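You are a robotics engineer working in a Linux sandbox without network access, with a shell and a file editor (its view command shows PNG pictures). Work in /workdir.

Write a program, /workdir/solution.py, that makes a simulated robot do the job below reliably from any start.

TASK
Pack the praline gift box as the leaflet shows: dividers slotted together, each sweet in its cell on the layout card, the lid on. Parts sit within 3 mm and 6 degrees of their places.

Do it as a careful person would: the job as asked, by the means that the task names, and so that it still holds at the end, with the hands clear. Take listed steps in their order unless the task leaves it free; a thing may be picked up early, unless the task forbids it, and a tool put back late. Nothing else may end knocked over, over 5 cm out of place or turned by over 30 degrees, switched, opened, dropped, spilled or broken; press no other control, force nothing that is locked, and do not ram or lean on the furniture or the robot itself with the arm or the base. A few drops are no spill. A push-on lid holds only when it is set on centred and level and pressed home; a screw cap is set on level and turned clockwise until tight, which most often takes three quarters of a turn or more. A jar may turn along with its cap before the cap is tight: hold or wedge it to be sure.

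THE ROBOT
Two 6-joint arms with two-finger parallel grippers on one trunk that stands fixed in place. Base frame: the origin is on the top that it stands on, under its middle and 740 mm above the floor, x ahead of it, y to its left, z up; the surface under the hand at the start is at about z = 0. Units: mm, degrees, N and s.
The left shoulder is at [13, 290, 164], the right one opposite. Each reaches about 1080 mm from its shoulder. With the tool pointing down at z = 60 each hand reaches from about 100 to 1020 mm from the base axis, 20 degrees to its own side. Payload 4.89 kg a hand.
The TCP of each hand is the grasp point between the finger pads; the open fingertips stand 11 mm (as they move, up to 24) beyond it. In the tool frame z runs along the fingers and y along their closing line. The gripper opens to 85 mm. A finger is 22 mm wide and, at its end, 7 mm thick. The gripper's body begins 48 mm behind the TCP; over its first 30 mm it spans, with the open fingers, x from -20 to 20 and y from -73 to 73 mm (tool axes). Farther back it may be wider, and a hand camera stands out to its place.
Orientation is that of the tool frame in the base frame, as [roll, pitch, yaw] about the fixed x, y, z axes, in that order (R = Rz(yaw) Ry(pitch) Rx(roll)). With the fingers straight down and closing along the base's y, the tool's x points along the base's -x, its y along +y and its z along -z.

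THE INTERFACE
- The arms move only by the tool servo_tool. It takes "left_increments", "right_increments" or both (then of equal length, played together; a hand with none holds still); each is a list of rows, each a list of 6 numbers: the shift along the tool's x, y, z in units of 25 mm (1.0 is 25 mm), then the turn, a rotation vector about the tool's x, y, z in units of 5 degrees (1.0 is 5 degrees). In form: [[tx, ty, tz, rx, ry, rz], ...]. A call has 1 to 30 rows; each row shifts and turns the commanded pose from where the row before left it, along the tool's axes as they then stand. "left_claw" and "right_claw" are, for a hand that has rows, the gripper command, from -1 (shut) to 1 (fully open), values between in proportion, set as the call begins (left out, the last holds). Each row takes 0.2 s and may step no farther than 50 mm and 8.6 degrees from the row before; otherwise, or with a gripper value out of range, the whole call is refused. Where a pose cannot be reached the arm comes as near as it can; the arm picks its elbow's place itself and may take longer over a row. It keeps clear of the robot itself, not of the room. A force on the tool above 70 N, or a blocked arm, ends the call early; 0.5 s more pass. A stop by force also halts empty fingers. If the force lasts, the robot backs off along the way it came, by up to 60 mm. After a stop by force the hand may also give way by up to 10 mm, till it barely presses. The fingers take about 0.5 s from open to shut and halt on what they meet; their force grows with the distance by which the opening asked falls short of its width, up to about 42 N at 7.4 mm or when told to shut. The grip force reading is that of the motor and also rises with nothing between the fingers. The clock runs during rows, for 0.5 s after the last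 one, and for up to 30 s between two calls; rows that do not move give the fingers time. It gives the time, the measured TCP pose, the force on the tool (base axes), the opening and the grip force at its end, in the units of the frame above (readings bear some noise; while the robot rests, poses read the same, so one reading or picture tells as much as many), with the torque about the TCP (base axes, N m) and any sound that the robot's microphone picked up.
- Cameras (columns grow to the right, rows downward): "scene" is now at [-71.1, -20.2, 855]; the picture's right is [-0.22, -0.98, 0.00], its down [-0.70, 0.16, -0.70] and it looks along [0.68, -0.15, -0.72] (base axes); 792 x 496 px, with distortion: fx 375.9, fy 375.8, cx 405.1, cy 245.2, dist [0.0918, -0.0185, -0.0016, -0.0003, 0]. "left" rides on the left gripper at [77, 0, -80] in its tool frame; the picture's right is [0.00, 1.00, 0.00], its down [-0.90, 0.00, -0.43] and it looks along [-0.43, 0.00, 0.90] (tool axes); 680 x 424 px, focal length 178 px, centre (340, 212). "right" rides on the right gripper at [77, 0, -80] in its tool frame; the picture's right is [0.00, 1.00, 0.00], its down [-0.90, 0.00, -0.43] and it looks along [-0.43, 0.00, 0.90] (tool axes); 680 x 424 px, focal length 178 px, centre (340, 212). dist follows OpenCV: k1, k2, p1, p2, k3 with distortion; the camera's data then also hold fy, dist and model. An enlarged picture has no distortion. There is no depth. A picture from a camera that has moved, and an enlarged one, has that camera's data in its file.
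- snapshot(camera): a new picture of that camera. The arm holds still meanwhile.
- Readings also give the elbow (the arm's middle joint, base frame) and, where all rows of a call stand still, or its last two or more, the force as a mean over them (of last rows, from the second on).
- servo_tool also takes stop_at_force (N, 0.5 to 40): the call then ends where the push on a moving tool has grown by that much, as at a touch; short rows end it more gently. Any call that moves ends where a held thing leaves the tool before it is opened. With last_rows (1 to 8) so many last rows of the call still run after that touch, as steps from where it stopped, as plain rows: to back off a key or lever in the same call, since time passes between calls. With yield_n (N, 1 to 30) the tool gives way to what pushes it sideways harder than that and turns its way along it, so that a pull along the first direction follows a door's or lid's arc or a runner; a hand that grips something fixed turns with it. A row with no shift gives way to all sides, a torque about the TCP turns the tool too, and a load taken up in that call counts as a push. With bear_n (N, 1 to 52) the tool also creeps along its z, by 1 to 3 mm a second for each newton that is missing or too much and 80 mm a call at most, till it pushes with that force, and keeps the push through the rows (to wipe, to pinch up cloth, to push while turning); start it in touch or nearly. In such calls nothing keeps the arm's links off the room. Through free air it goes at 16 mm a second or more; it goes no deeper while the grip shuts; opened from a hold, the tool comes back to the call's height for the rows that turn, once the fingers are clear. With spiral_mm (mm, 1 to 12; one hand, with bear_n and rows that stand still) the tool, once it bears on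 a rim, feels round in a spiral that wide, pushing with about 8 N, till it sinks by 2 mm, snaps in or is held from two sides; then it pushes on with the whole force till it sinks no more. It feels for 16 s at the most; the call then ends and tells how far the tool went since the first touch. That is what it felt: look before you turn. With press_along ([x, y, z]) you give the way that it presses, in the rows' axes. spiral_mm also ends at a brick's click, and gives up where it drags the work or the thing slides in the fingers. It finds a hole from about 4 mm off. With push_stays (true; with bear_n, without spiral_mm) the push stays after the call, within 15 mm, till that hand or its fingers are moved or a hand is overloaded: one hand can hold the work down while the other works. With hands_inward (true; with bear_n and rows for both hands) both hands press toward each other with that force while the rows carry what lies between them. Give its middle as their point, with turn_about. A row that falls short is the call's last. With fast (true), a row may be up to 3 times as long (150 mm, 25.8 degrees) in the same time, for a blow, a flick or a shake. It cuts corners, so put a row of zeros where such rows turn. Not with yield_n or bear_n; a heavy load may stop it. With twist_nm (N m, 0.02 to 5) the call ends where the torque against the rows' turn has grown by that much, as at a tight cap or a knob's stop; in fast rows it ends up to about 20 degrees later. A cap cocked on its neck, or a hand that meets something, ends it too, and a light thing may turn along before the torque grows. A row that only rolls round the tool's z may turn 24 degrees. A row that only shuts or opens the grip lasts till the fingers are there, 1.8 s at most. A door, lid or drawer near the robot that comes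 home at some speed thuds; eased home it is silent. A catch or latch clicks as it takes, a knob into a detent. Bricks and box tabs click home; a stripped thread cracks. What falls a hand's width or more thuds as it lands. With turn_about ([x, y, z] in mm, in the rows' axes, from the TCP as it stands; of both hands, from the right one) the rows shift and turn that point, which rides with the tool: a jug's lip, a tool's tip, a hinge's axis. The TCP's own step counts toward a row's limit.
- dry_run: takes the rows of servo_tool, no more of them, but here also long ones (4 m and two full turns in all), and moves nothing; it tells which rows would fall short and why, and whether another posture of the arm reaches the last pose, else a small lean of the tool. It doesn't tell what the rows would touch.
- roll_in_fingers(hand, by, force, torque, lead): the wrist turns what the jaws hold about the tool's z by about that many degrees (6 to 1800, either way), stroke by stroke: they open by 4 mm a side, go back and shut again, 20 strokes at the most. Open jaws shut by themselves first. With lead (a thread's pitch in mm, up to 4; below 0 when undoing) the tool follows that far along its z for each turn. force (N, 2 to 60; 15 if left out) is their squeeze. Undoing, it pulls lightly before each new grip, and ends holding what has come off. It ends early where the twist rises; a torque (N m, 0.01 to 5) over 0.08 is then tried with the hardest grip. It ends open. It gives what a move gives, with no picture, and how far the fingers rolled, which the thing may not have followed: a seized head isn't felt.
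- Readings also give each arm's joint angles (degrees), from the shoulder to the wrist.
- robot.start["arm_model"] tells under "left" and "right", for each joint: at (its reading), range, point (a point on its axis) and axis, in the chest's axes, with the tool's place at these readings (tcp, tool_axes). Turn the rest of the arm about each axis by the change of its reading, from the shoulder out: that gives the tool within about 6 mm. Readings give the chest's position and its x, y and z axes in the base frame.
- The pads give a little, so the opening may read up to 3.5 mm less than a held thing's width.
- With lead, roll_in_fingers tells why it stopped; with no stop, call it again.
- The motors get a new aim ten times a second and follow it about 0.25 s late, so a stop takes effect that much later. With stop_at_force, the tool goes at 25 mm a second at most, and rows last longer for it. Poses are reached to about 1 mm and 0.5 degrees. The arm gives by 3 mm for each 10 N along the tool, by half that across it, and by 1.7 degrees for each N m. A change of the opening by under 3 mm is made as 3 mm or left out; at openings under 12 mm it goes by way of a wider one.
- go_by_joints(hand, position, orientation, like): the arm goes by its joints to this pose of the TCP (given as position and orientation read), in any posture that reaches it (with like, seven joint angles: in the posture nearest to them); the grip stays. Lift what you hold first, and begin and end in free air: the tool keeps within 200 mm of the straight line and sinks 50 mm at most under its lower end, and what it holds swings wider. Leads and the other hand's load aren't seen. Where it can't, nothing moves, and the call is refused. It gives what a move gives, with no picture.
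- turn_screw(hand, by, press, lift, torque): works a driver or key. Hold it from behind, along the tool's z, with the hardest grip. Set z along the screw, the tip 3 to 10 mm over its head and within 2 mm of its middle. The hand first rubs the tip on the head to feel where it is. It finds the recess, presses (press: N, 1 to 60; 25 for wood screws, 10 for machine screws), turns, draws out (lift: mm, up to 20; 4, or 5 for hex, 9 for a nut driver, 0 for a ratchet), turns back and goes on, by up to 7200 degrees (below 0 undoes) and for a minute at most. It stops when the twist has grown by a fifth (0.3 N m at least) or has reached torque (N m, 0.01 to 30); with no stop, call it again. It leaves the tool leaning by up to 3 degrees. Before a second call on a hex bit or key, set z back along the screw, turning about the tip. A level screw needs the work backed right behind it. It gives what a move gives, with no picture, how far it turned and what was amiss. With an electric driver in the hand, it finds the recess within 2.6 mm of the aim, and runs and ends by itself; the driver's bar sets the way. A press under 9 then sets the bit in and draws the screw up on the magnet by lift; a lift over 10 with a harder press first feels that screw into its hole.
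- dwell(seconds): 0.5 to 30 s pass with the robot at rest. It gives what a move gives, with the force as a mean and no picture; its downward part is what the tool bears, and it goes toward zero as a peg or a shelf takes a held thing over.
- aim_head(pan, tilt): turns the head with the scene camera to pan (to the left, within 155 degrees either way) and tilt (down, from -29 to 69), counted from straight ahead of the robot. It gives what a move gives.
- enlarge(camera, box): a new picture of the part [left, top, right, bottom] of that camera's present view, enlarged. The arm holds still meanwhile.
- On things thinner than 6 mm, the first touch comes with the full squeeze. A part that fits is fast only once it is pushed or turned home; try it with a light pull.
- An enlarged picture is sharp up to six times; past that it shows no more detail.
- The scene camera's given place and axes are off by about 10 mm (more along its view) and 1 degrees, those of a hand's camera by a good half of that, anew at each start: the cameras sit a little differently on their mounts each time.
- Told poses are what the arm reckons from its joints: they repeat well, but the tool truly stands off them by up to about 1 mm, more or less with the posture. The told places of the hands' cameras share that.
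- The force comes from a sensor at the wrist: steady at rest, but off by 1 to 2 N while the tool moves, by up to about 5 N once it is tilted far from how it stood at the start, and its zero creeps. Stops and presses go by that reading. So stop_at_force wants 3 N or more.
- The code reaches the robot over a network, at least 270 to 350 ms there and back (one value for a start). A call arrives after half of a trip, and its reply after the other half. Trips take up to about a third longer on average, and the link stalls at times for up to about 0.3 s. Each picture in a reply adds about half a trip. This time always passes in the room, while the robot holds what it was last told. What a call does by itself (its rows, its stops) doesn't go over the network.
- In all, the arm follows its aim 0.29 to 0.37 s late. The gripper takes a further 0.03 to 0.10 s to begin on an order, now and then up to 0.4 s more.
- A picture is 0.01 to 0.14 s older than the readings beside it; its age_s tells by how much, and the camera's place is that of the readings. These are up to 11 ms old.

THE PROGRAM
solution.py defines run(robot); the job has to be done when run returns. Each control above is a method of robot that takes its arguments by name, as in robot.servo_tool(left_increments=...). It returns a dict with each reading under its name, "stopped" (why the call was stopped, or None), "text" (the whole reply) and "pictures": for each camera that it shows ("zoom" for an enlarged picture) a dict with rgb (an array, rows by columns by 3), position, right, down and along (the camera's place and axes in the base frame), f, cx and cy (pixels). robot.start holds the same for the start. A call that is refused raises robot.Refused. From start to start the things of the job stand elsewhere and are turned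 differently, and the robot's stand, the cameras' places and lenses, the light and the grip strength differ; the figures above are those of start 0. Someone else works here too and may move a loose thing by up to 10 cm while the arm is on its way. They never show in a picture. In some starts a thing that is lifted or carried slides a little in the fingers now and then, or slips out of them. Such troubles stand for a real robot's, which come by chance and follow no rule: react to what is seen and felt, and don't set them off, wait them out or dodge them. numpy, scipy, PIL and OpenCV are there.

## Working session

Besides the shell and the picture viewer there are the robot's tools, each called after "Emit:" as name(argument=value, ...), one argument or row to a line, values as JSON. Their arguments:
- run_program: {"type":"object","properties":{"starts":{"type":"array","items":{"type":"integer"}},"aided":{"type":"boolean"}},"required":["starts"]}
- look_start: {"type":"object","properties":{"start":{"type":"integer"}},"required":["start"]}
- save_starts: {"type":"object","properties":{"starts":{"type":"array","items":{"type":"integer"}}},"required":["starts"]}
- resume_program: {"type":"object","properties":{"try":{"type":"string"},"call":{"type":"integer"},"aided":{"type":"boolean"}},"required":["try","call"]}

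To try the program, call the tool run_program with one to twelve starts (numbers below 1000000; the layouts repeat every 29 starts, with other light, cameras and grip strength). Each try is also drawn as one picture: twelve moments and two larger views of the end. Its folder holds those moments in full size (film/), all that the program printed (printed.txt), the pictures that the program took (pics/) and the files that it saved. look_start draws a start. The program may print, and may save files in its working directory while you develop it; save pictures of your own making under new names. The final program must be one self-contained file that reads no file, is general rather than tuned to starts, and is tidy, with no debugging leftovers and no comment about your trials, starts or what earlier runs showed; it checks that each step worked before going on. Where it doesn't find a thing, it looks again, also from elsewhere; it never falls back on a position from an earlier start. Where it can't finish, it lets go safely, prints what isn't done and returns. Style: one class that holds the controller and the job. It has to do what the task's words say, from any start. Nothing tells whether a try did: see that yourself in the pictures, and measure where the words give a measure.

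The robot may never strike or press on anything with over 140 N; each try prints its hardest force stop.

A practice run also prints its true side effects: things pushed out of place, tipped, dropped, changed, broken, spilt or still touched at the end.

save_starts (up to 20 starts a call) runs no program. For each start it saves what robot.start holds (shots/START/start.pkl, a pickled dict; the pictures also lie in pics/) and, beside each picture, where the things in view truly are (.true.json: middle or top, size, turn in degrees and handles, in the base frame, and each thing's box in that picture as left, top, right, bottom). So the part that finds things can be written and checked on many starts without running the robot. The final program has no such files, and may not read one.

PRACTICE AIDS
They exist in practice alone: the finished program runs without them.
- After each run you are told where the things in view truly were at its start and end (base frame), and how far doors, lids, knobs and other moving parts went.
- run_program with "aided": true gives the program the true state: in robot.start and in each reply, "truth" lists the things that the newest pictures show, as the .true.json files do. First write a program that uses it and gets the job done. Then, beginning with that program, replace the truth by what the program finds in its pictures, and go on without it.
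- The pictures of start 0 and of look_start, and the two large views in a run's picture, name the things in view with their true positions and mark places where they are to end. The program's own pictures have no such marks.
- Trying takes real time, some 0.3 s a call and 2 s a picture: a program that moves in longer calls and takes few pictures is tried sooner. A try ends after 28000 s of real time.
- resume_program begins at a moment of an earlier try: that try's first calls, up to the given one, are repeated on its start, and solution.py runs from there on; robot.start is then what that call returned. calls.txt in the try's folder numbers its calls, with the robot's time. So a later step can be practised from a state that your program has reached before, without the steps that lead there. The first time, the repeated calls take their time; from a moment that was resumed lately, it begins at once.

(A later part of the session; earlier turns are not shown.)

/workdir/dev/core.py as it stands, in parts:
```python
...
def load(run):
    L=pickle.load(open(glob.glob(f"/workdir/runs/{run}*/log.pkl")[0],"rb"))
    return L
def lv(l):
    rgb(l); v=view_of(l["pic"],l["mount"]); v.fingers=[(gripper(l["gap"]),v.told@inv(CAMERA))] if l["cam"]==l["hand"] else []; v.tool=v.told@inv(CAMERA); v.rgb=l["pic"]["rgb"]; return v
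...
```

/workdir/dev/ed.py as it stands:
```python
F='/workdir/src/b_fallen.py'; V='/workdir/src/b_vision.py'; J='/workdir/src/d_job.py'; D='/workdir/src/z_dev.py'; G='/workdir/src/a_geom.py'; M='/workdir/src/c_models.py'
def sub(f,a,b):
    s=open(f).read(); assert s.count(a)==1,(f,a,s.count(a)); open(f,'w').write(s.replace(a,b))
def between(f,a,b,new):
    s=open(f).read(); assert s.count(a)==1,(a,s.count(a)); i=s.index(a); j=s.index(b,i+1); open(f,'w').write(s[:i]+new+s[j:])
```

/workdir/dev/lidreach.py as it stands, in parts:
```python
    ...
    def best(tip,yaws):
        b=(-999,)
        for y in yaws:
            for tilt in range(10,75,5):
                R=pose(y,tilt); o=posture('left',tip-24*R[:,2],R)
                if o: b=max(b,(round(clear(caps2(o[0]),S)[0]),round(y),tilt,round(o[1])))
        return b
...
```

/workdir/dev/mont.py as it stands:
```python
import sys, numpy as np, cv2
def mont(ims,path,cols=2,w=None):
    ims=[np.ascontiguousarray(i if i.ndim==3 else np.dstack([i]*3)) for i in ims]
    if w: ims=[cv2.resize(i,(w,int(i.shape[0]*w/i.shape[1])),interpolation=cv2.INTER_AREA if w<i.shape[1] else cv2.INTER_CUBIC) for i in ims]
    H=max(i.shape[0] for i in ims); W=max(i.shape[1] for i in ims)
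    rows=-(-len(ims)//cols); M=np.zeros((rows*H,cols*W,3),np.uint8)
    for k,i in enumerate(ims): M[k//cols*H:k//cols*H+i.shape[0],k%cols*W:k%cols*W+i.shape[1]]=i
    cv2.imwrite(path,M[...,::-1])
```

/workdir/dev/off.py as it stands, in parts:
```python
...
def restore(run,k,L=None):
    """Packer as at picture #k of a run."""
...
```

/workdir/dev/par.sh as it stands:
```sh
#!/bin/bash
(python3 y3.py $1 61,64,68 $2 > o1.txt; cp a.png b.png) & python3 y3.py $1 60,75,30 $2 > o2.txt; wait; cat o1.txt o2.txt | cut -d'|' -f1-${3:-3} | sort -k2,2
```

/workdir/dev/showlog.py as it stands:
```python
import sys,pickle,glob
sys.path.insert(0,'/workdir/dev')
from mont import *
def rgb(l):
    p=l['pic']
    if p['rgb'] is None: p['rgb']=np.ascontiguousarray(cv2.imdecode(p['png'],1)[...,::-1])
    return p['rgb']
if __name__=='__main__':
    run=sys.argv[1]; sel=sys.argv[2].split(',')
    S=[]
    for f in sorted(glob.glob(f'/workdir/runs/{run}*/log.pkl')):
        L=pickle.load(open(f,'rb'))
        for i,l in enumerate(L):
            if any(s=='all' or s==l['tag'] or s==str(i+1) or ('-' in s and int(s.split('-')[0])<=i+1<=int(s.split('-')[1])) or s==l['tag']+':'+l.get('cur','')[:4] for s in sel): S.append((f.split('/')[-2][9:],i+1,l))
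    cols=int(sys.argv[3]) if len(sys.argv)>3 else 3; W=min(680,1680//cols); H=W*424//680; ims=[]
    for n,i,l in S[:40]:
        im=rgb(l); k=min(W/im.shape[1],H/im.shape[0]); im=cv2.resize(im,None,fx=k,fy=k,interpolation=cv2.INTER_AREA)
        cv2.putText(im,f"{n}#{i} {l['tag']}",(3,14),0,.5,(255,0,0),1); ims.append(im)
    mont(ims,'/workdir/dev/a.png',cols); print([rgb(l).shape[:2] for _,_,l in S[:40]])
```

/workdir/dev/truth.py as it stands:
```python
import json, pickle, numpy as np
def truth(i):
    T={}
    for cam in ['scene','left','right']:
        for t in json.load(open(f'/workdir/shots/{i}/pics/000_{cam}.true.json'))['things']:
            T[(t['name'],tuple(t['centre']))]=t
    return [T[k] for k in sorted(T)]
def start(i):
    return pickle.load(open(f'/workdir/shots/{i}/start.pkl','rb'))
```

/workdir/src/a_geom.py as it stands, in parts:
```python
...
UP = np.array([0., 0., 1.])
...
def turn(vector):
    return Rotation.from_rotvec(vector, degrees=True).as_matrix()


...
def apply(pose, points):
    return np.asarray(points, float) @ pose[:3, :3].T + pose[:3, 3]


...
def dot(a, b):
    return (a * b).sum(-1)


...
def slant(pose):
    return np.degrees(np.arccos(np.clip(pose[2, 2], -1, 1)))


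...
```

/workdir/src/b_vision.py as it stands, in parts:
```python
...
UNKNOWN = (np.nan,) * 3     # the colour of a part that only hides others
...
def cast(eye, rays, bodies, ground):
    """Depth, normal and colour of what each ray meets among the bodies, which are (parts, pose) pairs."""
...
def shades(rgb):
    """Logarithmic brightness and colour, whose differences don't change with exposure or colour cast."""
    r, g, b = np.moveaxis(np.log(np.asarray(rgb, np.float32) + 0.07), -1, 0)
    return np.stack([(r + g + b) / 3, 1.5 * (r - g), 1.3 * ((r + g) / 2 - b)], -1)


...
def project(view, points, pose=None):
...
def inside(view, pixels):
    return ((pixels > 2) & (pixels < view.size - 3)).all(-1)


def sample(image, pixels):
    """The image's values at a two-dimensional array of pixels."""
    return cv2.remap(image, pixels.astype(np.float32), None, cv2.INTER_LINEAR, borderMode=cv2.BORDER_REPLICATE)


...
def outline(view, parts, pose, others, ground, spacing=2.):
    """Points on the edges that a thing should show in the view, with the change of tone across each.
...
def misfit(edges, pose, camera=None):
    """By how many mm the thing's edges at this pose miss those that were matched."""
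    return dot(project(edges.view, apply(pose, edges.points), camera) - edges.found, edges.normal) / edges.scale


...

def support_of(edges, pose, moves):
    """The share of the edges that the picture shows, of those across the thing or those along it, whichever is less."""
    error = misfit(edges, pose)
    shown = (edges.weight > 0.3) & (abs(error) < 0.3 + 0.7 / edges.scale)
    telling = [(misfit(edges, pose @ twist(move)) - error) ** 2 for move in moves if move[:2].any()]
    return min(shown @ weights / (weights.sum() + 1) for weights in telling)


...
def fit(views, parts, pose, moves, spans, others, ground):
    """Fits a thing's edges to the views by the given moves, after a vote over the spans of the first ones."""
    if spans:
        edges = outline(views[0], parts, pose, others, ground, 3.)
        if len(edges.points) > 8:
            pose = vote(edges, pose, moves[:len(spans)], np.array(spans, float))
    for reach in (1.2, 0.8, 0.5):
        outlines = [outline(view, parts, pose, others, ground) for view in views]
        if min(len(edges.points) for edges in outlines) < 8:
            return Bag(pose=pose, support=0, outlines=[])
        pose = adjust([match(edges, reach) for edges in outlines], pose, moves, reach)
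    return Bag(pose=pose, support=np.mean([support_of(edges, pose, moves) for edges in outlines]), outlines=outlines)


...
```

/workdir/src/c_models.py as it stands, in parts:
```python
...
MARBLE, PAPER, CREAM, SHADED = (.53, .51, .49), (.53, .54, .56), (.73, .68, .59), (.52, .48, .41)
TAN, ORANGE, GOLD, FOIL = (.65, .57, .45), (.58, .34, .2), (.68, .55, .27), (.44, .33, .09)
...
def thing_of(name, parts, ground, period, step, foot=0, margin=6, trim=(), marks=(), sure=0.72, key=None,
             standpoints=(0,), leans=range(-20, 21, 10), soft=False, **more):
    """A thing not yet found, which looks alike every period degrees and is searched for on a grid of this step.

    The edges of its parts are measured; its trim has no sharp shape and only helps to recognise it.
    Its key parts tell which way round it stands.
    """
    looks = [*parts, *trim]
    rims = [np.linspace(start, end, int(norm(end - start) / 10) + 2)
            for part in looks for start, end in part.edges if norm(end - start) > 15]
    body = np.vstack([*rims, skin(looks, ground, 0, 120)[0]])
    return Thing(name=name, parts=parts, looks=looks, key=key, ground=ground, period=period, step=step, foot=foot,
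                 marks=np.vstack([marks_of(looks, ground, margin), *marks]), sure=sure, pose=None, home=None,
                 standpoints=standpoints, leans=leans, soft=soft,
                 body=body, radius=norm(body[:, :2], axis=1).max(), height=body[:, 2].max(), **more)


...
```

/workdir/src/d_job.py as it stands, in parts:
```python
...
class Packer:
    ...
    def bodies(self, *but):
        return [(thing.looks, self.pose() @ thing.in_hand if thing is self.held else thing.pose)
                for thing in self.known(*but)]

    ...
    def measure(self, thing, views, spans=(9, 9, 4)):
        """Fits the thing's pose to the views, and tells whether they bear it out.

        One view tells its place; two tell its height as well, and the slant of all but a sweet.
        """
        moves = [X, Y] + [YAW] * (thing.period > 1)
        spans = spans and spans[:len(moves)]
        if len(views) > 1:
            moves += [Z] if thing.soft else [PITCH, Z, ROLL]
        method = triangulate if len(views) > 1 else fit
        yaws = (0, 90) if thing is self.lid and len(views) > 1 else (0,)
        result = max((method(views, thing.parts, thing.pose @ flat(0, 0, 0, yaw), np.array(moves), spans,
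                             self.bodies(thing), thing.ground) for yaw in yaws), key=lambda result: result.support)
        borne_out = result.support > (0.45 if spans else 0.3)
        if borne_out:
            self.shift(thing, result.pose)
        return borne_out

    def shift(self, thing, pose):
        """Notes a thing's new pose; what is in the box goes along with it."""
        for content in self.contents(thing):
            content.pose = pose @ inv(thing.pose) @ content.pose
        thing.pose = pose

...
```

Emit:
run_program(
  starts=[60,61,64],
  aided=true,
)

```text
start 60: the program ran to its end; ended at 771 s after 436 calls; force stops 0; side effects: none; picture: runs/048_start60/film.png
truly, at the start (base frame, mm): gift box middle [765.0, -201.0, 11.0], turned 91.0 degrees; long divider middle [728.0, -415.0, 15.0], turned 90.0 degrees; short divider middle [816.0, -415.0, 15.0], turned 90.0 degrees; long divider middle [684.0, -415.0, 15.0], turned 90.0 degrees; short divider middle [772.0, -415.0, 15.0], turned 90.0 degrees; dark praline middle [690.0, 24.0, 16.0], turned 88.0 degrees; white praline middle [734.0, -18.0, 15.0], turned 97.0 degrees; raspberry praline middle [761.0, 76.0, 16.0], turned 97.0 degrees; pistachio praline middle [809.0, 103.0, 15.0], turned 90.0 degrees; foiled praline middle [692.0, -29.0, 16.0], turned 90.0 degrees; blueberry praline middle [759.0, 27.0, 15.0], turned 84.0 degrees; marzipan bar middle [809.0, 23.0, 15.0], turned 93.0 degrees; ribboned lid middle [743.0, -599.0, 26.0], turned 81.0 degrees; layout card middle [559.0, -468.0, 89.0], turned 103.0 degrees; praline leaflet middle [490.0, -60.0, 133.0], turned 93.0 degrees
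truly, at the end (base frame, mm): gift box middle [766.0, -201.0, 11.0], turned 91.0 degrees; long divider middle [790.0, -201.0, 16.0], turned 91.0 degrees; short divider middle [753.0, -180.0, 16.0], turned -179.0 degrees; long divider middle [748.0, -201.0, 16.0], turned 91.0 degrees; short divider middle [753.0, -222.0, 16.0], turned -179.0 degrees; dark praline middle [727.0, -244.0, 19.0], turned 92.0 degrees; white praline middle [727.0, -202.0, 18.0], turned 90.0 degrees; raspberry praline middle [727.0, -161.0, 19.0], turned 94.0 degrees; pistachio praline middle [769.0, -243.0, 18.0], turned 86.0 degrees; foiled praline middle [768.0, -201.0, 19.0], turned 93.0 degrees; blueberry praline middle [768.0, -161.0, 18.0], turned 88.0 degrees; marzipan bar middle [810.0, -201.0, 18.0], turned 91.0 degrees; ribboned lid middle [743.0, -599.0, 26.0], turned 81.0 degrees; praline leaflet middle [490.0, -60.0, 133.0], turned 93.0 degrees; layout card middle [559.0, -468.0, 89.0], turned 103.0 degrees
packed at 342 137
dark praline 22.2 (18.5, 0.8, np.float64(0.9)) (18.0, 0.1, [6.0, 31.0], 0, None)
white praline the arm has no clear way
raspberry praline 22.2 (18.5, 0.3, np.float64(0.6)) (18.5, 0.1, [6.0, 31.0], 0, None)
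pistachio praline 27 (24.0, 6.9, np.float64(2.0)) (21.6, 0.0, [6.0, 30.0], 0, 'stopped in row 2 (right hand): the held thing left the tool; the commanded pose is now the measured one')
foiled praline 22.2 (18.5, 1.1, np.float64(0.8)) (18.0, 0.0, [6.0, 31.0], 0, None)
blueberry praline 27 (24.7, 10.0, np.float64(-0.2)) (24.7, 10.0, [14.0, 38.0], 0, None)
marzipan bar 20.4 (18.7, 14.3, np.float64(0.5)) (18.7, 14.3, [13.0, 37.0], 0, None)
calls 436 pics 163 cpu 73 wall 930

start 61: the program ran to its end; ended at 685 s after 421 calls; force stops 0; side effects: none; picture: runs/048_start61/film.png
truly, at the start (base frame, mm): gift box middle [363.0, 52.0, 11.0], turned -88.0 degrees; long divider middle [372.0, 265.0, 15.0], turned -90.0 degrees; short divider middle [284.0, 265.0, 15.0], turned -90.0 degrees; long divider middle [416.0, 265.0, 15.0], turned -90.0 degrees; short divider middle [328.0, 265.0, 15.0], turned -90.0 degrees; dark praline middle [415.0, -176.0, 16.0], turned -90.0 degrees; white praline middle [363.0, -139.0, 15.0], turned -88.0 degrees; raspberry praline middle [413.0, -230.0, 16.0], turned -99.0 degrees; pistachio praline middle [360.0, -242.0, 15.0], turned -65.0 degrees; foiled praline middle [410.0, -110.0, 16.0], turned -89.0 degrees; blueberry praline middle [365.0, -186.0, 15.0], turned -100.0 degrees; marzipan bar middle [300.0, -167.0, 15.0], turned -93.0 degrees; ribboned lid middle [299.0, 455.0, 26.0], turned -115.0 degrees; praline leaflet middle [605.0, -25.0, 133.0], turned -95.0 degrees; layout card middle [520.0, 438.0, 89.0], turned -98.0 degrees; stamp leaflet middle [952.0, 600.0, 133.0], turned 90.0 degrees
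truly, at the end (base frame, mm): gift box middle [364.0, 52.0, 11.0], turned -88.0 degrees; long divider middle [340.0, 50.0, 16.0], turned -88.0 degrees; short divider middle [379.0, 31.0, 16.0], turned 2.0 degrees; long divider middle [382.0, 52.0, 16.0], turned -88.0 degrees; short divider middle [377.0, 73.0, 16.0], turned 2.0 degrees; dark praline middle [401.0, 95.0, 19.0], turned -92.0 degrees; white praline middle [403.0, 53.0, 18.0], turned -88.0 degrees; raspberry praline middle [405.0, 12.0, 19.0], turned -100.0 degrees; pistachio praline middle [360.0, 93.0, 18.0], turned -67.0 degrees; foiled praline middle [360.0, 52.0, 19.0], turned -91.0 degrees; blueberry praline middle [363.0, 9.0, 18.0], turned -85.0 degrees; marzipan bar middle [321.0, 50.0, 18.0], turned -89.0 degrees; ribboned lid middle [299.0, 455.0, 26.0], turned -115.0 degrees; praline leaflet middle [605.0, -25.0, 133.0], turned -95.0 degrees; layout card middle [520.0, 438.0, 89.0], turned -98.0 degrees
packed at 321 122
dark praline 22.2 (18.0, 0.1, np.float64(0.4)) (18.0, 0.1, [6.0, 31.0], 0, None)
white praline 23 (22.1, 5.8, np.float64(-0.1)) (22.1, 5.9, [14.0, 38.0], 0, None)
raspberry praline 22.2 (18.0, 0.4, np.float64(0.8)) (17.5, 0.1, [6.0, 31.0], 0, None)
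pistachio praline 27 (25.9, 6.0, np.float64(-0.0)) (25.9, 6.4, [14.0, 38.0], 0, None)
foiled praline 22.2 (18.5, 0.2, np.float64(0.6)) (18.5, 0.1, [6.0, 31.0], 0, None)
blueberry praline 27 (25.7, 6.7, np.float64(0.1)) (25.7, 6.9, [14.0, 38.0], 0, None)
marzipan bar 20.4 (19.2, 6.0, np.float64(-0.0)) (19.2, 5.9, [13.0, 37.0], 0, None)
calls 421 pics 150 cpu 58 wall 834

start 64: the program ran to its end; ended at 786 s after 434 calls; force stops 0; side effects: none; picture: runs/048_start64/film.png
truly, at the start (base frame, mm): gift box middle [732.0, 390.0, 11.0], turned 135.0 degrees; long divider middle [879.0, 221.0, 15.0], turned 135.0 degrees; short divider middle [941.0, 283.0, 15.0], turned 135.0 degrees; long divider middle [848.0, 190.0, 15.0], turned 135.0 degrees; short divider middle [910.0, 252.0, 15.0], turned 135.0 degrees; dark praline middle [534.0, 505.0, 16.0], turned 135.0 degrees; white praline middle [605.0, 509.0, 15.0], turned 134.0 degrees; raspberry praline middle [492.0, 547.0, 16.0], turned 141.0 degrees; pistachio praline middle [535.0, 569.0, 15.0], turned 138.0 degrees; foiled praline middle [575.0, 463.0, 16.0], turned 138.0 degrees; blueberry praline middle [580.0, 551.0, 15.0], turned 135.0 degrees; marzipan bar middle [614.0, 578.0, 15.0], turned 132.0 degrees; ribboned lid middle [1010.0, 85.0, 26.0], turned 162.0 degrees; praline leaflet middle [476.0, 327.0, 133.0], turned 129.0 degrees; layout card middle [782.0, 27.0, 89.0], turned 140.0 degrees
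truly, at the end (base frame, mm): gift box middle [732.0, 390.0, 11.0], turned 135.0 degrees; long divider middle [749.0, 407.0, 16.0], turned 135.0 degrees; short divider middle [708.0, 395.0, 16.0], turned -135.0 degrees; long divider middle [719.0, 377.0, 16.0], turned 134.0 degrees; short divider middle [737.0, 365.0, 16.0], turned -135.0 degrees; dark praline middle [734.0, 333.0, 19.0], turned 133.0 degrees; white praline middle [705.0, 363.0, 18.0], turned 136.0 degrees; raspberry praline middle [675.0, 393.0, 19.0], turned 145.0 degrees; pistachio praline middle [764.0, 362.0, 18.0], turned 138.0 degrees; foiled praline middle [733.0, 392.0, 19.0], turned 139.0 degrees; blueberry praline middle [706.0, 422.0, 18.0], turned 137.0 degrees; marzipan bar middle [763.0, 421.0, 18.0], turned 134.0 degrees; ribboned lid middle [1010.0, 85.0, 26.0], turned 162.0 degrees; praline leaflet middle [476.0, 327.0, 133.0], turned 129.0 degrees; layout card middle [782.0, 27.0, 89.0], turned 140.0 degrees; stamp body middle [530.0, -601.0, 37.0], turned -45.0 degrees
packed at 326 121
dark praline 22.2 (18.7, 0.5, np.float64(0.8)) (18.5, 0.1, [6.0, 31.0], 0, None)
white praline 23 (20.9, 10.1, np.float64(0.7)) (20.9, 9.9, [13.0, 37.0], 0, None)
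raspberry praline 22.2 (16.3, 0.4, np.float64(1.4)) (18.7, 0.1, [6.0, 31.0], 0, None)
pistachio praline 27 (25.7, 9.2, np.float64(0.7)) (25.7, 8.7, [13.0, 37.0], 0, None)
foiled praline 22.2 (18.0, 0.9, np.float64(1.1)) (17.5, 0.0, [6.0, 31.0], 0, None)
blueberry praline 27 (25.2, 7.5, np.float64(0.1)) (25.2, 7.6, [14.0, 38.0], 0, None)
marzipan bar 20.4 (19.2, 10.4, np.float64(0.9)) (19.2, 10.8, [13.0, 37.0], 0, None)
calls 434 pics 149 cpu 59 wall 911
```

```bash
cd /workdir
cd dev && time ./par.sh wide "" 3 | awk '{print $1,$2,$(NF-9),$(NF-7),$(NF-6),$(NF-5),$(NF-3),$(NF-2),$(NF-1),$NF}' | column -c 200
```

```text
bash: column: command not found

real	3m53.984s
user	7m29.577s
sys	0m5.748s
```

```bash
cd /workdir/dev && cat o1.txt o2.txt | sed 's/ tilt//; s/ divi//; s/ pra[a-z]*//; s/ pr//' | cut -d'|' -f1-3 | sort -k2,2 | awk '{printf "%-62s", $0; if (NR%2==0) print ""}'
```

```text
30/9 blueberry 90 | 0.59 1.0 97 | 0.58 s0.64 1.0 95           60/9 blueberry 90 | 0.74 1.3 96 | 0.71 s0.68 1.4 90           
61/9 blueberry 90 | 0.63 1.9 93 | 0.61 s0.69 1.7 90           64/9 blueberry 180 | 0.69 1.2 178 | 0.71 s0.82 1.4 179        
68/9 blueberry 180 | 0.45 0.7 172 | 0.45 s0.00 0.7 172        75/9 blueberry 90 | 0.63 1.6 89 | 0.62 s0.83 1.2 90           
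30/4 dark 126 | 0.40 1.8 117 | 0.40 s0.00 1.8 117             60/4 dark 0 | 0.17 1.1 1 | 0.17 s0.74 0.9 2                   
61/4 dark 90 | 0.29 1.1 84 | 0.28 s0.76 1.2 92                64/4 dark 0 | 0.26 3.2 141 | 0.26 s0.00 3.2 141               
68/4 dark 0 | 0.53 0.5 2 | 0.52 s0.76 0.5 1                   75/4 dark 90 | 0.50 2.0 89 | 0.54 s0.57 0.5 93                
60/8 foiled 90 | 0.59 0.3 87 | 0.58 s0.65 0.2 85              61/8 foiled 0 | 0.52 0.8 7 | 0.52 s0.60 0.6 11                
64/8 foiled 90 | 0.57 1.7 82 | 0.58 s0.67 2.0 74              68/8 foiled 0 | 0.62 1.3 2 | 0.62 s0.70 1.1 9                 
75/8 foiled 90 | 0.69 1.4 87 | 0.68 s0.75 1.5 94              30/0 long 103 | 1.17 1.8 104 | 1.16 s0.87 1.8 103             
30/1 long 90 | 1.30 0.7 85 | 1.27 s0.79 0.6 91                60/0 long 100 | 1.30 1.0 100 | 1.30 s0.87 0.9 101             
60/1 long 145 | 0.81 0.7 144 | 0.80 s0.69 0.6 145             64/0 long 80 | 1.09 1.7 85 | 1.08 s0.85 1.4 80                
64/1 long 90 | 1.18 0.5 87 | 1.17 s0.90 0.5 91                68/0 long 90 | 1.26 0.9 93 | 1.25 s0.87 1.0 91                
68/1 long 8 | 0.51 117.1 89 | 0.68 s0.72 116.1 93             75/0 long 90 | 1.23 0.5 89 | 1.21 s0.87 0.9 87                
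75/1 long 90 | 1.26 0.7 88 | 1.26 s0.90 0.6 90                30/10 marzipan  0 | 0.47 0.8 1 | 0.47 s0.94 0.6 0             
60/10 marzipan  0 | 0.68 0.6 1 | 0.67 s0.84 0.4 0             61/10 marzipan  11 | 0.66 1.1 12 | 0.66 s0.84 1.3 12          
64/10 marzipan  0 | 0.42 1.5 2 | 0.41 s0.94 1.2 0             68/10 marzipan  0 | 0.62 0.8 2 | 0.62 s0.94 1.1 0             
75/10 marzipan  0 | 0.57 1.0 2 | 0.56 s0.94 1.2 0             30/7 pistachio 85 | 0.74 1.8 82 | 0.74 s0.82 1.4 85           
60/7 pistachio 90 | 0.67 1.1 86 | 0.66 s0.72 0.7 89           61/7 pistachio 90 | 0.33 4.7 121 | 0.50 s0.24 5.1 119         
64/7 pistachio 0 | 0.45 0.6 178 | 0.45 s0.80 0.6 180          68/7 pistachio 180 | 0.45 1.4 176 | 0.45 s0.74 1.1 178        
75/7 pistachio 0 | 0.65 1.0 1 | 0.65 s0.92 1.0 1              30/6 raspberry 0 | -0.10 294.9 17 | -0.10 s0.00 294.9 17      
60/6 raspberry 90 | 0.78 1.8 78 | 0.77 s0.79 1.8 87           61/6 raspberry 138 | 0.85 1.7 134 | 0.85 s0.71 1.8 133        
64/6 raspberry 90 | 0.85 0.4 89 | 0.85 s0.75 0.3 89           68/6 raspberry 0 | 0.76 0.2 4 | 0.76 s0.89 0.5 3              
75/6 raspberry 0 | 0.78 0.4 4 | 0.77 s0.94 0.4 3              30/2 short div 90 | 1.07 1.7 86 | 1.06 s0.88 1.3 90           
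30/3 short div 90 | 1.46 1.2 88 | 1.46 s0.91 1.2 90           60/2 short div 90 | 1.26 0.7 87 | 1.26 s0.86 0.4 90           
60/3 short div 90 | 1.39 0.3 88 | 1.38 s0.59 0.2 89           64/2 short div 108 | 1.20 1.3 71 | 1.19 s0.64 1.1 72          
64/3 short div 90 | 1.38 1.6 92 | 1.38 s0.54 1.5 91           68/2 short div 34 | 0.77 130.1 79 | 0.88 s0.56 130.4 89       
68/3 short div 28 | 0.50 0.8 28 | 0.49 s0.59 0.5 28           75/2 short div 90 | 1.44 0.6 88 | 1.44 s0.93 0.5 90           
75/3 short div 78 | 1.18 0.5 79 | 1.16 s0.82 1.1 78           30/5 white 90 | 0.47 4.7 144 | 0.47 s0.24 4.0 144             
60/5 white 92 | 0.46 1.0 174 | 0.45 s0.71 1.4 175             61/5 white 90 | 0.53 1.0 93 | 0.51 s0.86 1.2 90               
64/5 white 90 | 0.22 39.8 132 | 0.22 s0.01 39.4 125           68/5 white 90 | 0.48 1.0 168 | 0.48 s0.00 1.0 168             
75/5 white 90 | 0.28 8.9 115 | 0.31 s0.15 7.5 112             
```

```bash
cd /workdir && cat > src/b_fallen.py <<'E'


# ---------------------------------------------------------------- finding a thing that lies anyhow

FLIPS = turn([(0, 0, 0), (90, 0, 0), (180, 0, 0), (270, 0, 0), (0, 90, 0), (0, 180, 0), (0, 270, 0), (0, 0, 180)])
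SHADE_SPREAD = np.array([0.4, 0.12, 0.12], np.float32)


def relief(bodies, centre, table, reach=400, pitch=1.):
    """A function that tells how high the table and the bodies stand at and right beside given points."""
    axis, eye = np.arange(-reach, reach, pitch), centre + 1e6 * UP
    rays = np.stack(np.meshgrid(axis, axis, -1e6, indexing='ij'), -1).reshape(-1, 3)
    heights = np.maximum(eye[2] - 1e6 * cast(eye, rays, bodies, MARBLE).depth, table).reshape(len(axis), -1)
    heights = cv2.dilate(heights, np.ones((2, 2)))

    def height(points):
        cells = np.ceil((points[..., :2] - centre[:2] + reach) / pitch).astype(int).clip(0, len(axis) - 1)
        return heights[cells[..., 0], cells[..., 1]]

    return height


def surface(parts, count=2500):
    """Evenly spread patches of a thing's outside, in random order, with their points, normals, areas and shades."""
    corners = np.vstack([part.points for part in parts])
    low, size = corners.min(0), np.ptp(corners, axis=0)
    cells = np.ceil(size / np.sqrt(2 * size @ np.roll(size, 1) / count))
    grid = low + (np.array(list(np.ndindex(*cells.astype(int)))) + 0.5) * size / cells
    rows = []
    for k, side in product(range(3), (-1, 1)):
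        eye = 1e5 * side * np.eye(3)[k]
        rays = grid[grid[:, k] == grid[0, k]] - eye
        met = cast(eye, rays, [(parts, np.eye(4))], UNKNOWN)
        points, areas = eye + rays * met.depth.clip(0, 2)[:, None], abs(met.normal[:, k]) * size.prod() / size[k]
        rows.append(np.c_[points, met.normal, areas / len(rays), shades(0.9 * met.colour)][met.depth < 2])
    rows = np.random.default_rng(0).permutation(np.vstack(rows)).astype(np.float32)
    return Bag(points=rows[:, :3], normals=rows[:, 3:6], areas=rows[:, 6], shades=rows[:, 7:], middle=low + size / 2)


def mismatch(difference):
    return np.log1p(dot(difference / SHADE_SPREAD, difference / SHADE_SPREAD))


def weigh(view, others):
    """Notes for each pixel its shade, how badly the other things explain that, and how far off they lie."""
    seen = cv2.resize(view.shades, view.size // 2, interpolation=cv2.INTER_AREA)
    pixels = 2 * np.stack(np.meshgrid(*map(np.arange, view.size // 2)), -1).reshape(-1, 2) + 0.5
    rays = np.c_[(pixels - view.centre) / view.focal, np.ones(len(pixels))] @ view.pose[:3, :3].T
    met = cast(view.pose[:3, 3], rays, [*others, *view.fingers], MARBLE)
    difference = seen - shades(met.lit).reshape(seen.shape)
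    tint = np.nanmedian(difference, axis=(0, 1))
    difference = np.nan_to_num(difference - tint)
    difference[..., 0] = np.maximum(difference[..., 0], 0.5 * difference[..., 0])       # shadows count for less
    view.evidence = np.dstack([seen - tint, mismatch(difference)]).astype(np.float32)
    view.depths = met.depth.clip(0, 1e4).reshape(seen.shape[:2]).astype(np.float32)


def gain(views, patches, poses, count):
    """How much better the thing at each pose explains the views than its absence does, judged by so many patches."""
    points, normals = np.insert(patches.points[:count], 3, 1, axis=1).T, patches.normals[:count].T
    total = 0
    for view in views:
        local = (inv(view.pose) @ poses)[:, :3].astype(np.float32)
        x, y, z = np.moveaxis(local @ points, 1, 0)
        nx, ny, nz = np.moveaxis(local[..., :3] @ normals, 1, 0)
        facing = (-(x * nx + y * ny + z * nz) / np.sqrt(x * x + y * y + z * z)).clip(0)
        pixels = np.stack([x / z, y / z], -1) * view.focal + view.centre
        seen = sample(view.evidence, pixels / 2 - 0.25)
        shown = inside(view, pixels) & (z < sample(view.depths, pixels / 2 - 0.25) + 1.5)
        better = np.tanh(seen[..., 3] - mismatch(seen[..., :3] - patches.shades[:count]))
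        total += (better * facing * shown) @ patches.areas[:count]
    return 4 * total / len(views) / patches.areas[:count].sum()


def sunk(points, poses, height):
    """How far each point lies under the relief, at each pose."""
    points = points @ poses[:, :3, :3].transpose(0, 2, 1) + poses[:, None, :3, 3]
    return height(points) - points[..., 2]


def about(point, rotations, shifts=0):
    """Poses that turn round the point and then shift."""
    poses = np.tile(np.eye(4), (len(rotations), 1, 1))
    poses[:, :3, :3], poses[:, :3, 3] = rotations, point + shifts - rotations @ point
    return poses


def refine(views, thing, poses, height, step, count):
    """Moves each pose by random steps that explain the views better and keep it out of other things; best first."""
    patches, random = thing.patches, np.random.default_rng(count)
    spread = patches.points.std(0)
    strides = step * np.r_[(spread / spread.mean()) ** 0.3, np.degrees((spread @ spread - spread ** 2) ** -0.5)]
    for _ in range(6):
        steps = strides * random.normal(size=(24, 6)) * np.r_[0, random.uniform(0.2, 1, 23)][:, None]
        trials = (poses[:, None] @ about(patches.middle, turn(steps[:, 3:]), steps[:, :3])).reshape(-1, 4, 4)
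        buried = sunk(patches.points[:count], trials, height) - (0.5 if thing.soft else 7)
        scores = (gain(views, patches, trials, count) - buried.clip(0, 1).mean(1)).reshape(len(poses), -1)
        poses = trials.reshape(len(poses), -1, 4, 4)[np.arange(len(poses)), scores.argmax(1)]
    order = np.argsort(-scores.max(1))
    return poses[order], scores.max(1)[order]


def search_anyhow(views, thing, centre, reach, others, height):
    """The pose, at any slant, at which the thing explains most of what the other things leave unexplained."""
    patches, random = thing.patches, np.random.default_rng(0)
    for view in views:
        weigh(view, others)
    spread = patches.points.std(0)
    angles = random.uniform(-180, 180, (20000, 3)) * [1, (spread[2] / spread[0]) ** 0.7, 1]
    places = centre + random.uniform(-reach, reach, angles.shape)
    poses = about(patches.middle, Rotation.from_euler('xyz', angles, degrees=True).as_matrix(), places - patches.middle)
    poses[:, 2, 3] += np.percentile(sunk(patches.points[:60], poses, height), 90, axis=1)
    poses = poses[np.argsort(-gain(views, patches, poses, 60))]
    for keep, step, count in ((60, 4, 150), (20, 2.5, 300), (6, 1.5, 900)):
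        poses, scores = refine(views, thing, poses[:keep], height, step, count)
    return Bag(pose=poses[0], likeness=scores[0])


def way_round(views, thing, pose, others, height):
    """Of the flips of a thing that was found anyhow, the one that its colours and edges bear out best."""
    poses = pose @ about(thing.patches.middle, FLIPS)
    for step, count in ((2, 400), (1, 900), (0.5, 2500)):
        poses, scores = refine(views, thing, poses, height, step, count)
    found = []
    for pose, score in zip(poses, scores):
        if score > scores[0] - 0.25:
            result = fit(views, thing.parts, pose, np.eye(6)[:6 if thing.period > 1 else 5], None, others, MARBLE)
            result.shown = np.concatenate([[0], *(borne_out(edges, result.pose) for edges in result.outlines)])
            result.likeness = score
            found.append(result)
    return found
E
cat > dev/e1.py <<'E'
from ed import *
sub(V,'''def support_of(edges, pose, moves):
    """The share of the edges that the picture shows, of those across the thing or those along it, whichever is less."""
    error = misfit(edges, pose)
    shown = (edges.weight > 0.3) & (abs(error) < 0.3 + 0.7 / edges.scale)
''','''def borne_out(edges, pose):
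    """Which of the edge points the picture shows where they should be."""
    return (edges.weight > 0.3) & (abs(misfit(edges, pose)) < 0.3 + 0.7 / edges.scale)


def support_of(edges, pose, moves):
    """The share of the edges that the picture shows, of those across the thing or those along it, whichever is less."""
    error, shown = misfit(edges, pose), borne_out(edges, pose)
''')
sub(V,'''        outlines = [outline(view, parts, pose, others, ground) for view in views]
        if min(len(edges.points) for edges in outlines) < 8:
''','''        outlines = [outline(view, parts, pose, others, ground) for view in views]
        outlines = [edges for edges in outlines if len(edges.points) >= 8]
        if len(outlines) < min(len(views), 2):
''')
sub(J,'''        borne_out = result.support > (0.45 if spans else 0.3)
        if borne_out:
            self.shift(thing, result.pose)
        return borne_out
''','''        seen = result.support > (0.45 if spans else 0.3)
        if seen:
            self.shift(thing, result.pose)
        return seen
''')
sub(M,"standpoints=standpoints, leans=leans, soft=soft,\n","standpoints=standpoints, leans=leans, soft=soft, patches=surface(looks),\n")
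E
cd dev && python3 e1.py && cat > y3.py <<'E'
from off import *
import time
def cases(tag,runs=None):
    for d in sorted(glob.glob('/workdir/runs/047*')):
        run=d.split('/')[-1]
        if runs and run.split('start')[1] not in runs: continue
        L=load(run); groups={}
        for i,l in enumerate(L):
            if l['tag']==tag: groups.setdefault(l['idx'],[]).append(i)
        for idx,ks in groups.items():
            if len(ks)<4: continue
            p,_,_=restore(run,ks[0]+1,L); l=L[ks[-1]]
            c=[t for t in p.to_pack if t.name==l['cur']]; th=c[idx%2] if len(c)>1 else c[0]
            yield run[9:]+'/'+str(idx),p,th,[lv(L[k]) for k in ks],l['point'],l['true']
def overlay(v,th,pose,others,n=100):
    e=outline(v,th.parts,pose,others,TAN,1.); im=v.rgb.copy()
    for q in e.pixels: cv2.circle(im,tuple((q*16).round().astype(int)),20,(0,255,0),-1,cv2.LINE_AA,4)
    c=project(v,apply(pose,th.patches.middle)); r=1.5*th.radius*v.focal[0]/norm(pose[:3,3]-v.pose[:3,3])+10
    return cv2.warpAffine(im,np.array([[n/r,0,n-c[0]*n/r],[0,n/r,n-c[1]*n/r]]),(2*n,2*n),flags=cv2.INTER_AREA)
if __name__=='__main__':
    tag=sys.argv[1]; out={}; sel=sys.argv[3].split(',') if len(sys.argv)>3 and sys.argv[3] else None
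    for name,p,th,views,point,t in cases(tag,sys.argv[2].split(',')):
        if sel and not any(s in th.name or s==name for s in sel): continue
        t0=time.time(); others=p.bodies(th); H=relief(others,p.box.pose[:3,3],p.table); t1=time.time()
        f=search_anyhow(views,th,point,110 if tag=='wide' else 12,others,H); t2=time.time()
        F=way_round(views,th,f.pose,others,H); t3=time.time()
        out[name]=dict(th=th.name,t=t,mid=th.patches.middle,T=(t1-t0,t2-t1,t3-t2),F=[(r.pose,r.likeness,r.support,r.shown.sum(),len(r.shown),gain(views,th.patches,r.pose[None],9999)[0]) for r in F])
    pickle.dump(out,open(f'flips_{tag}_{sys.argv[2][:2]}.pkl','wb'))
E
cat > par.sh <<'E'
#!/bin/bash
python3 y3.py $1 61,64,68 $2 & python3 y3.py $1 60,75,30 $2; wait
E
cat > y9.py <<'E'
from core import *
O={}
for f in glob.glob(f'flips_{sys.argv[1]}_*.pkl'): O.update(pickle.load(open(f,'rb')))
k=float(sys.argv[2]); print(np.mean([o['T'] for o in O.values()],0))
for n,o in sorted(O.items(),key=lambda x:x[1]['th']):
    F=o['F']; N=max(f[4] for f in F); sc=[f[1]+k*(f[3]-0.5*f[4])/N for f in F]; i=np.argsort(sc)[::-1]; b=F[i[0]]
    diff=lambda f: b[0][:3,2]@f[0][:3,2]<0.7 or ('short' in o['th'] and b[0][:3,0]@f[0][:3,0]<0)
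    r=[j for j in i if diff(F[j])][:1]
    d=lambda f:f"{slant(f[0]):3.0f} g{f[1]:.2f} {f[3]:.0f}/{f[4]}"
    print(f"{n:5} {o['th'][:5]} {o['t']['tilt']:3}|{norm(apply(b[0],o['mid'])-o['t']['centre']):.1f} {d(b)} s{b[2]:.2f}",*[f"|{sc[i[0]]-sc[j]:.2f} {d(F[j])}" for j in r])
E
time ./par.sh close; python3 y9.py close 1
```

```text
[1.54 3.16 3.7 ]
30/9  blueb  90|0.7  90 g0.63 329/409 s0.71 |0.06  90 g0.63 304/402
60/9  blueb  90|0.9  90 g0.65 212/376 s0.43 |0.08  98 g0.67 175/377
75/9  blueb  90|1.0  90 g0.69 306/369 s0.76 |0.11  90 g0.63 283/365
61/9  blueb  90|1.7  90 g0.67 310/402 s0.66 |0.06  90 g0.66 287/402
64/9  blueb 180|1.5 180 g0.72 260/305 s0.66 |0.13   0 g0.65 260/355
68/9  blueb 180|0.8 179 g0.64 275/289 s0.90 |0.12   1 g0.57 276/339
60/4  dark    0|0.8   1 g0.19 392/522 s0.71 |0.34  98 g0.16 153/361
75/4  dark   90|0.9 120 g0.34 147/267 s0.50 |0.11 118 g0.36 81/232
61/4  dark   90|0.6  91 g0.44 274/381 s0.61 |0.21 140 g0.41 129/272
64/4  dark    0|0.9   1 g0.34 320/386 s0.76 |0.36 167 g0.28 107/197
68/4  dark    0|0.5   1 g0.47 445/530 s0.76 |0.44  99 g0.40 153/341
60/8  foile  90|0.7  88 g0.60 172/233 s0.63 |0.24  85 g0.58 113/226
75/8  foile  90|1.4  92 g0.64 198/228 s0.73 |0.36 105 g0.61 117/229
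61/8  foile   0|5.6 173 g0.52 189/259 s0.65 |0.06  23 g0.53 155/223
64/8  foile  90|1.3  93 g0.58 165/214 s0.66 |0.25  82 g0.56 115/226
68/8  foile   0|1.1   5 g0.68 186/243 s0.68 |0.24  92 g0.64 127/224
30/0  long  103|1.7 103 g1.21 790/848 s0.87 |0.12  77 g1.17 728/879
30/1  long   90|0.7  90 g1.32 766/823 s0.79 |0.21  91 g1.25 672/868
60/0  long  100|0.8 101 g1.35 814/871 s0.83 |0.18  79 g1.31 698/875
60/1  long  145|0.7 145 g0.89 628/696 s0.73 |0.06  35 g0.87 612/727
75/0  long   90|0.9  89 g1.27 832/856 s0.91 |0.20  92 g1.21 714/852
75/1  long   90|0.9  90 g1.32 738/766 s0.90 |0.19  90 g1.27 629/770
64/0  long   80|1.5  80 g1.11 764/876 s0.79 |0.16 100 g1.07 641/840
64/1  long   90|0.7  91 g1.21 743/772 s0.88 |0.19  90 g1.16 634/771
68/0  long   90|0.9  91 g1.28 724/769 s0.90 |0.18  89 g1.24 619/771
68/1  long    8|1.1   8 g0.54 748/836 s0.75 |0.12 172 g0.52 612/730
30/10 marzi   0|0.7   0 g0.71 1451/1553 s0.91 |0.42 179 g0.57 457/477
60/10 marzi   0|0.4   1 g0.63 1521/1594 s0.92 |0.45 179 g0.49 481/490
75/10 marzi   0|1.6   0 g0.59 1517/1584 s0.94 |0.43 180 g0.46 476/491
61/10 marzi  11|1.4  12 g0.69 1488/1600 s0.88 |0.39 168 g0.61 447/514
64/10 marzi   0|1.5   0 g0.45 1503/1586 s0.92 |0.43 180 g0.32 470/491
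30/7  pista  85|1.5  85 g0.76 455/486 s0.87 |0.16  95 g0.73 341/451
60/7  pista  90|0.9  90 g0.70 412/448 s0.85 |0.10  90 g0.68 346/428
75/7  pista   0|0.9   0 g0.64 485/515 s0.92 |0.23 180 g0.57 304/311
61/7  pista  90|1.3  88 g0.33 192/242 s0.74 |0.08  92 g0.34 201/356
64/7  pista   0|0.9   0 g0.47 550/689 s0.71 |0.17 180 g0.42 325/403
68/7  pista 180|1.0 180 g0.54 350/373 s0.88 |0.30   0 g0.47 333/658
60/6  raspb  90|1.2  91 g0.82 190/241 s0.67 |0.29  89 g0.79 119/238
75/6  raspb   0|0.2   1 g0.78 201/243 s0.74 |0.29  85 g0.71 124/231
61/6  raspb 138|1.5 135 g0.86 174/230 s0.62 |0.19  36 g0.81 134/221
64/6  raspb  90|0.4  91 g0.83 173/238 s0.61 |0.19  94 g0.79 129/248
68/6  raspb   0|0.5   1 g0.76 204/243 s0.79 |0.34 101 g0.69 120/241
30/2  short  90|1.3  90 g1.35 661/696 s0.91 |0.24  90 g1.29 538/700
30/3  short  90|1.2  90 g1.47 689/698 s0.95 |0.24  90 g1.42 556/698
60/2  short  90|0.4  90 g1.28 647/698 s0.81 |0.22  90 g1.24 523/696
60/3  short  90|0.3  91 g1.44 683/700 s0.93 |0.25  89 g1.37 559/696
75/2  short  90|0.7  90 g1.46 694/702 s0.95 |0.26  90 g1.40 556/703
75/3  short  78|1.3  78 g1.21 699/784 s0.79 |0.19 102 g1.15 601/791
64/2  short 108|0.9 108 g1.28 764/799 s0.90 |0.23  72 g1.22 628/789
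64/3  short  90|1.6  91 g1.41 704/743 s0.91 |0.25  89 g1.32 579/740
68/2  short  34|0.7  33 g0.75 636/672 s0.84 |0.15 147 g0.71 580/712
68/3  short  28|0.6  28 g0.53 599/674 s0.75 |0.12  28 g0.50 535/672
30/5  white  90|0.9  90 g0.56 285/333 s0.81 |0.10  90 g0.56 248/324
60/5  white  92|1.1  92 g0.30 268/318 s0.79 |0.07  89 g0.29 242/309
75/5  white  90|4.9 101 g0.26 66/257 s0.10 |0.04 143 g0.27 40/236
61/5  white  90|1.2  90 g0.44 277/324 s0.76 |0.11  90 g0.40 253/324
64/5  white  90|34.9 153 g0.12 4/166 s0.01 |0.00  91 g0.10 2/158
68/5  white  90|2.0  91 g0.47 240/275 s0.81 |0.04  90 g0.45 232/272
real	4m30.374s
user	8m23.790s
sys	0m8.319s
```

```bash
cd /workdir/dev && cat > y10.py <<'E'
from y3 import *
ims=[]
for name,p,th,views,point,t in cases('close',['64','75']):
    if name in('64/5','75/5'): ims+=[cv2.resize(v.rgb,(340,212)) for v in views]
mont(ims,'/workdir/dev/a.png',4)
E
python3 y10.py
```

```text
(no output)
```

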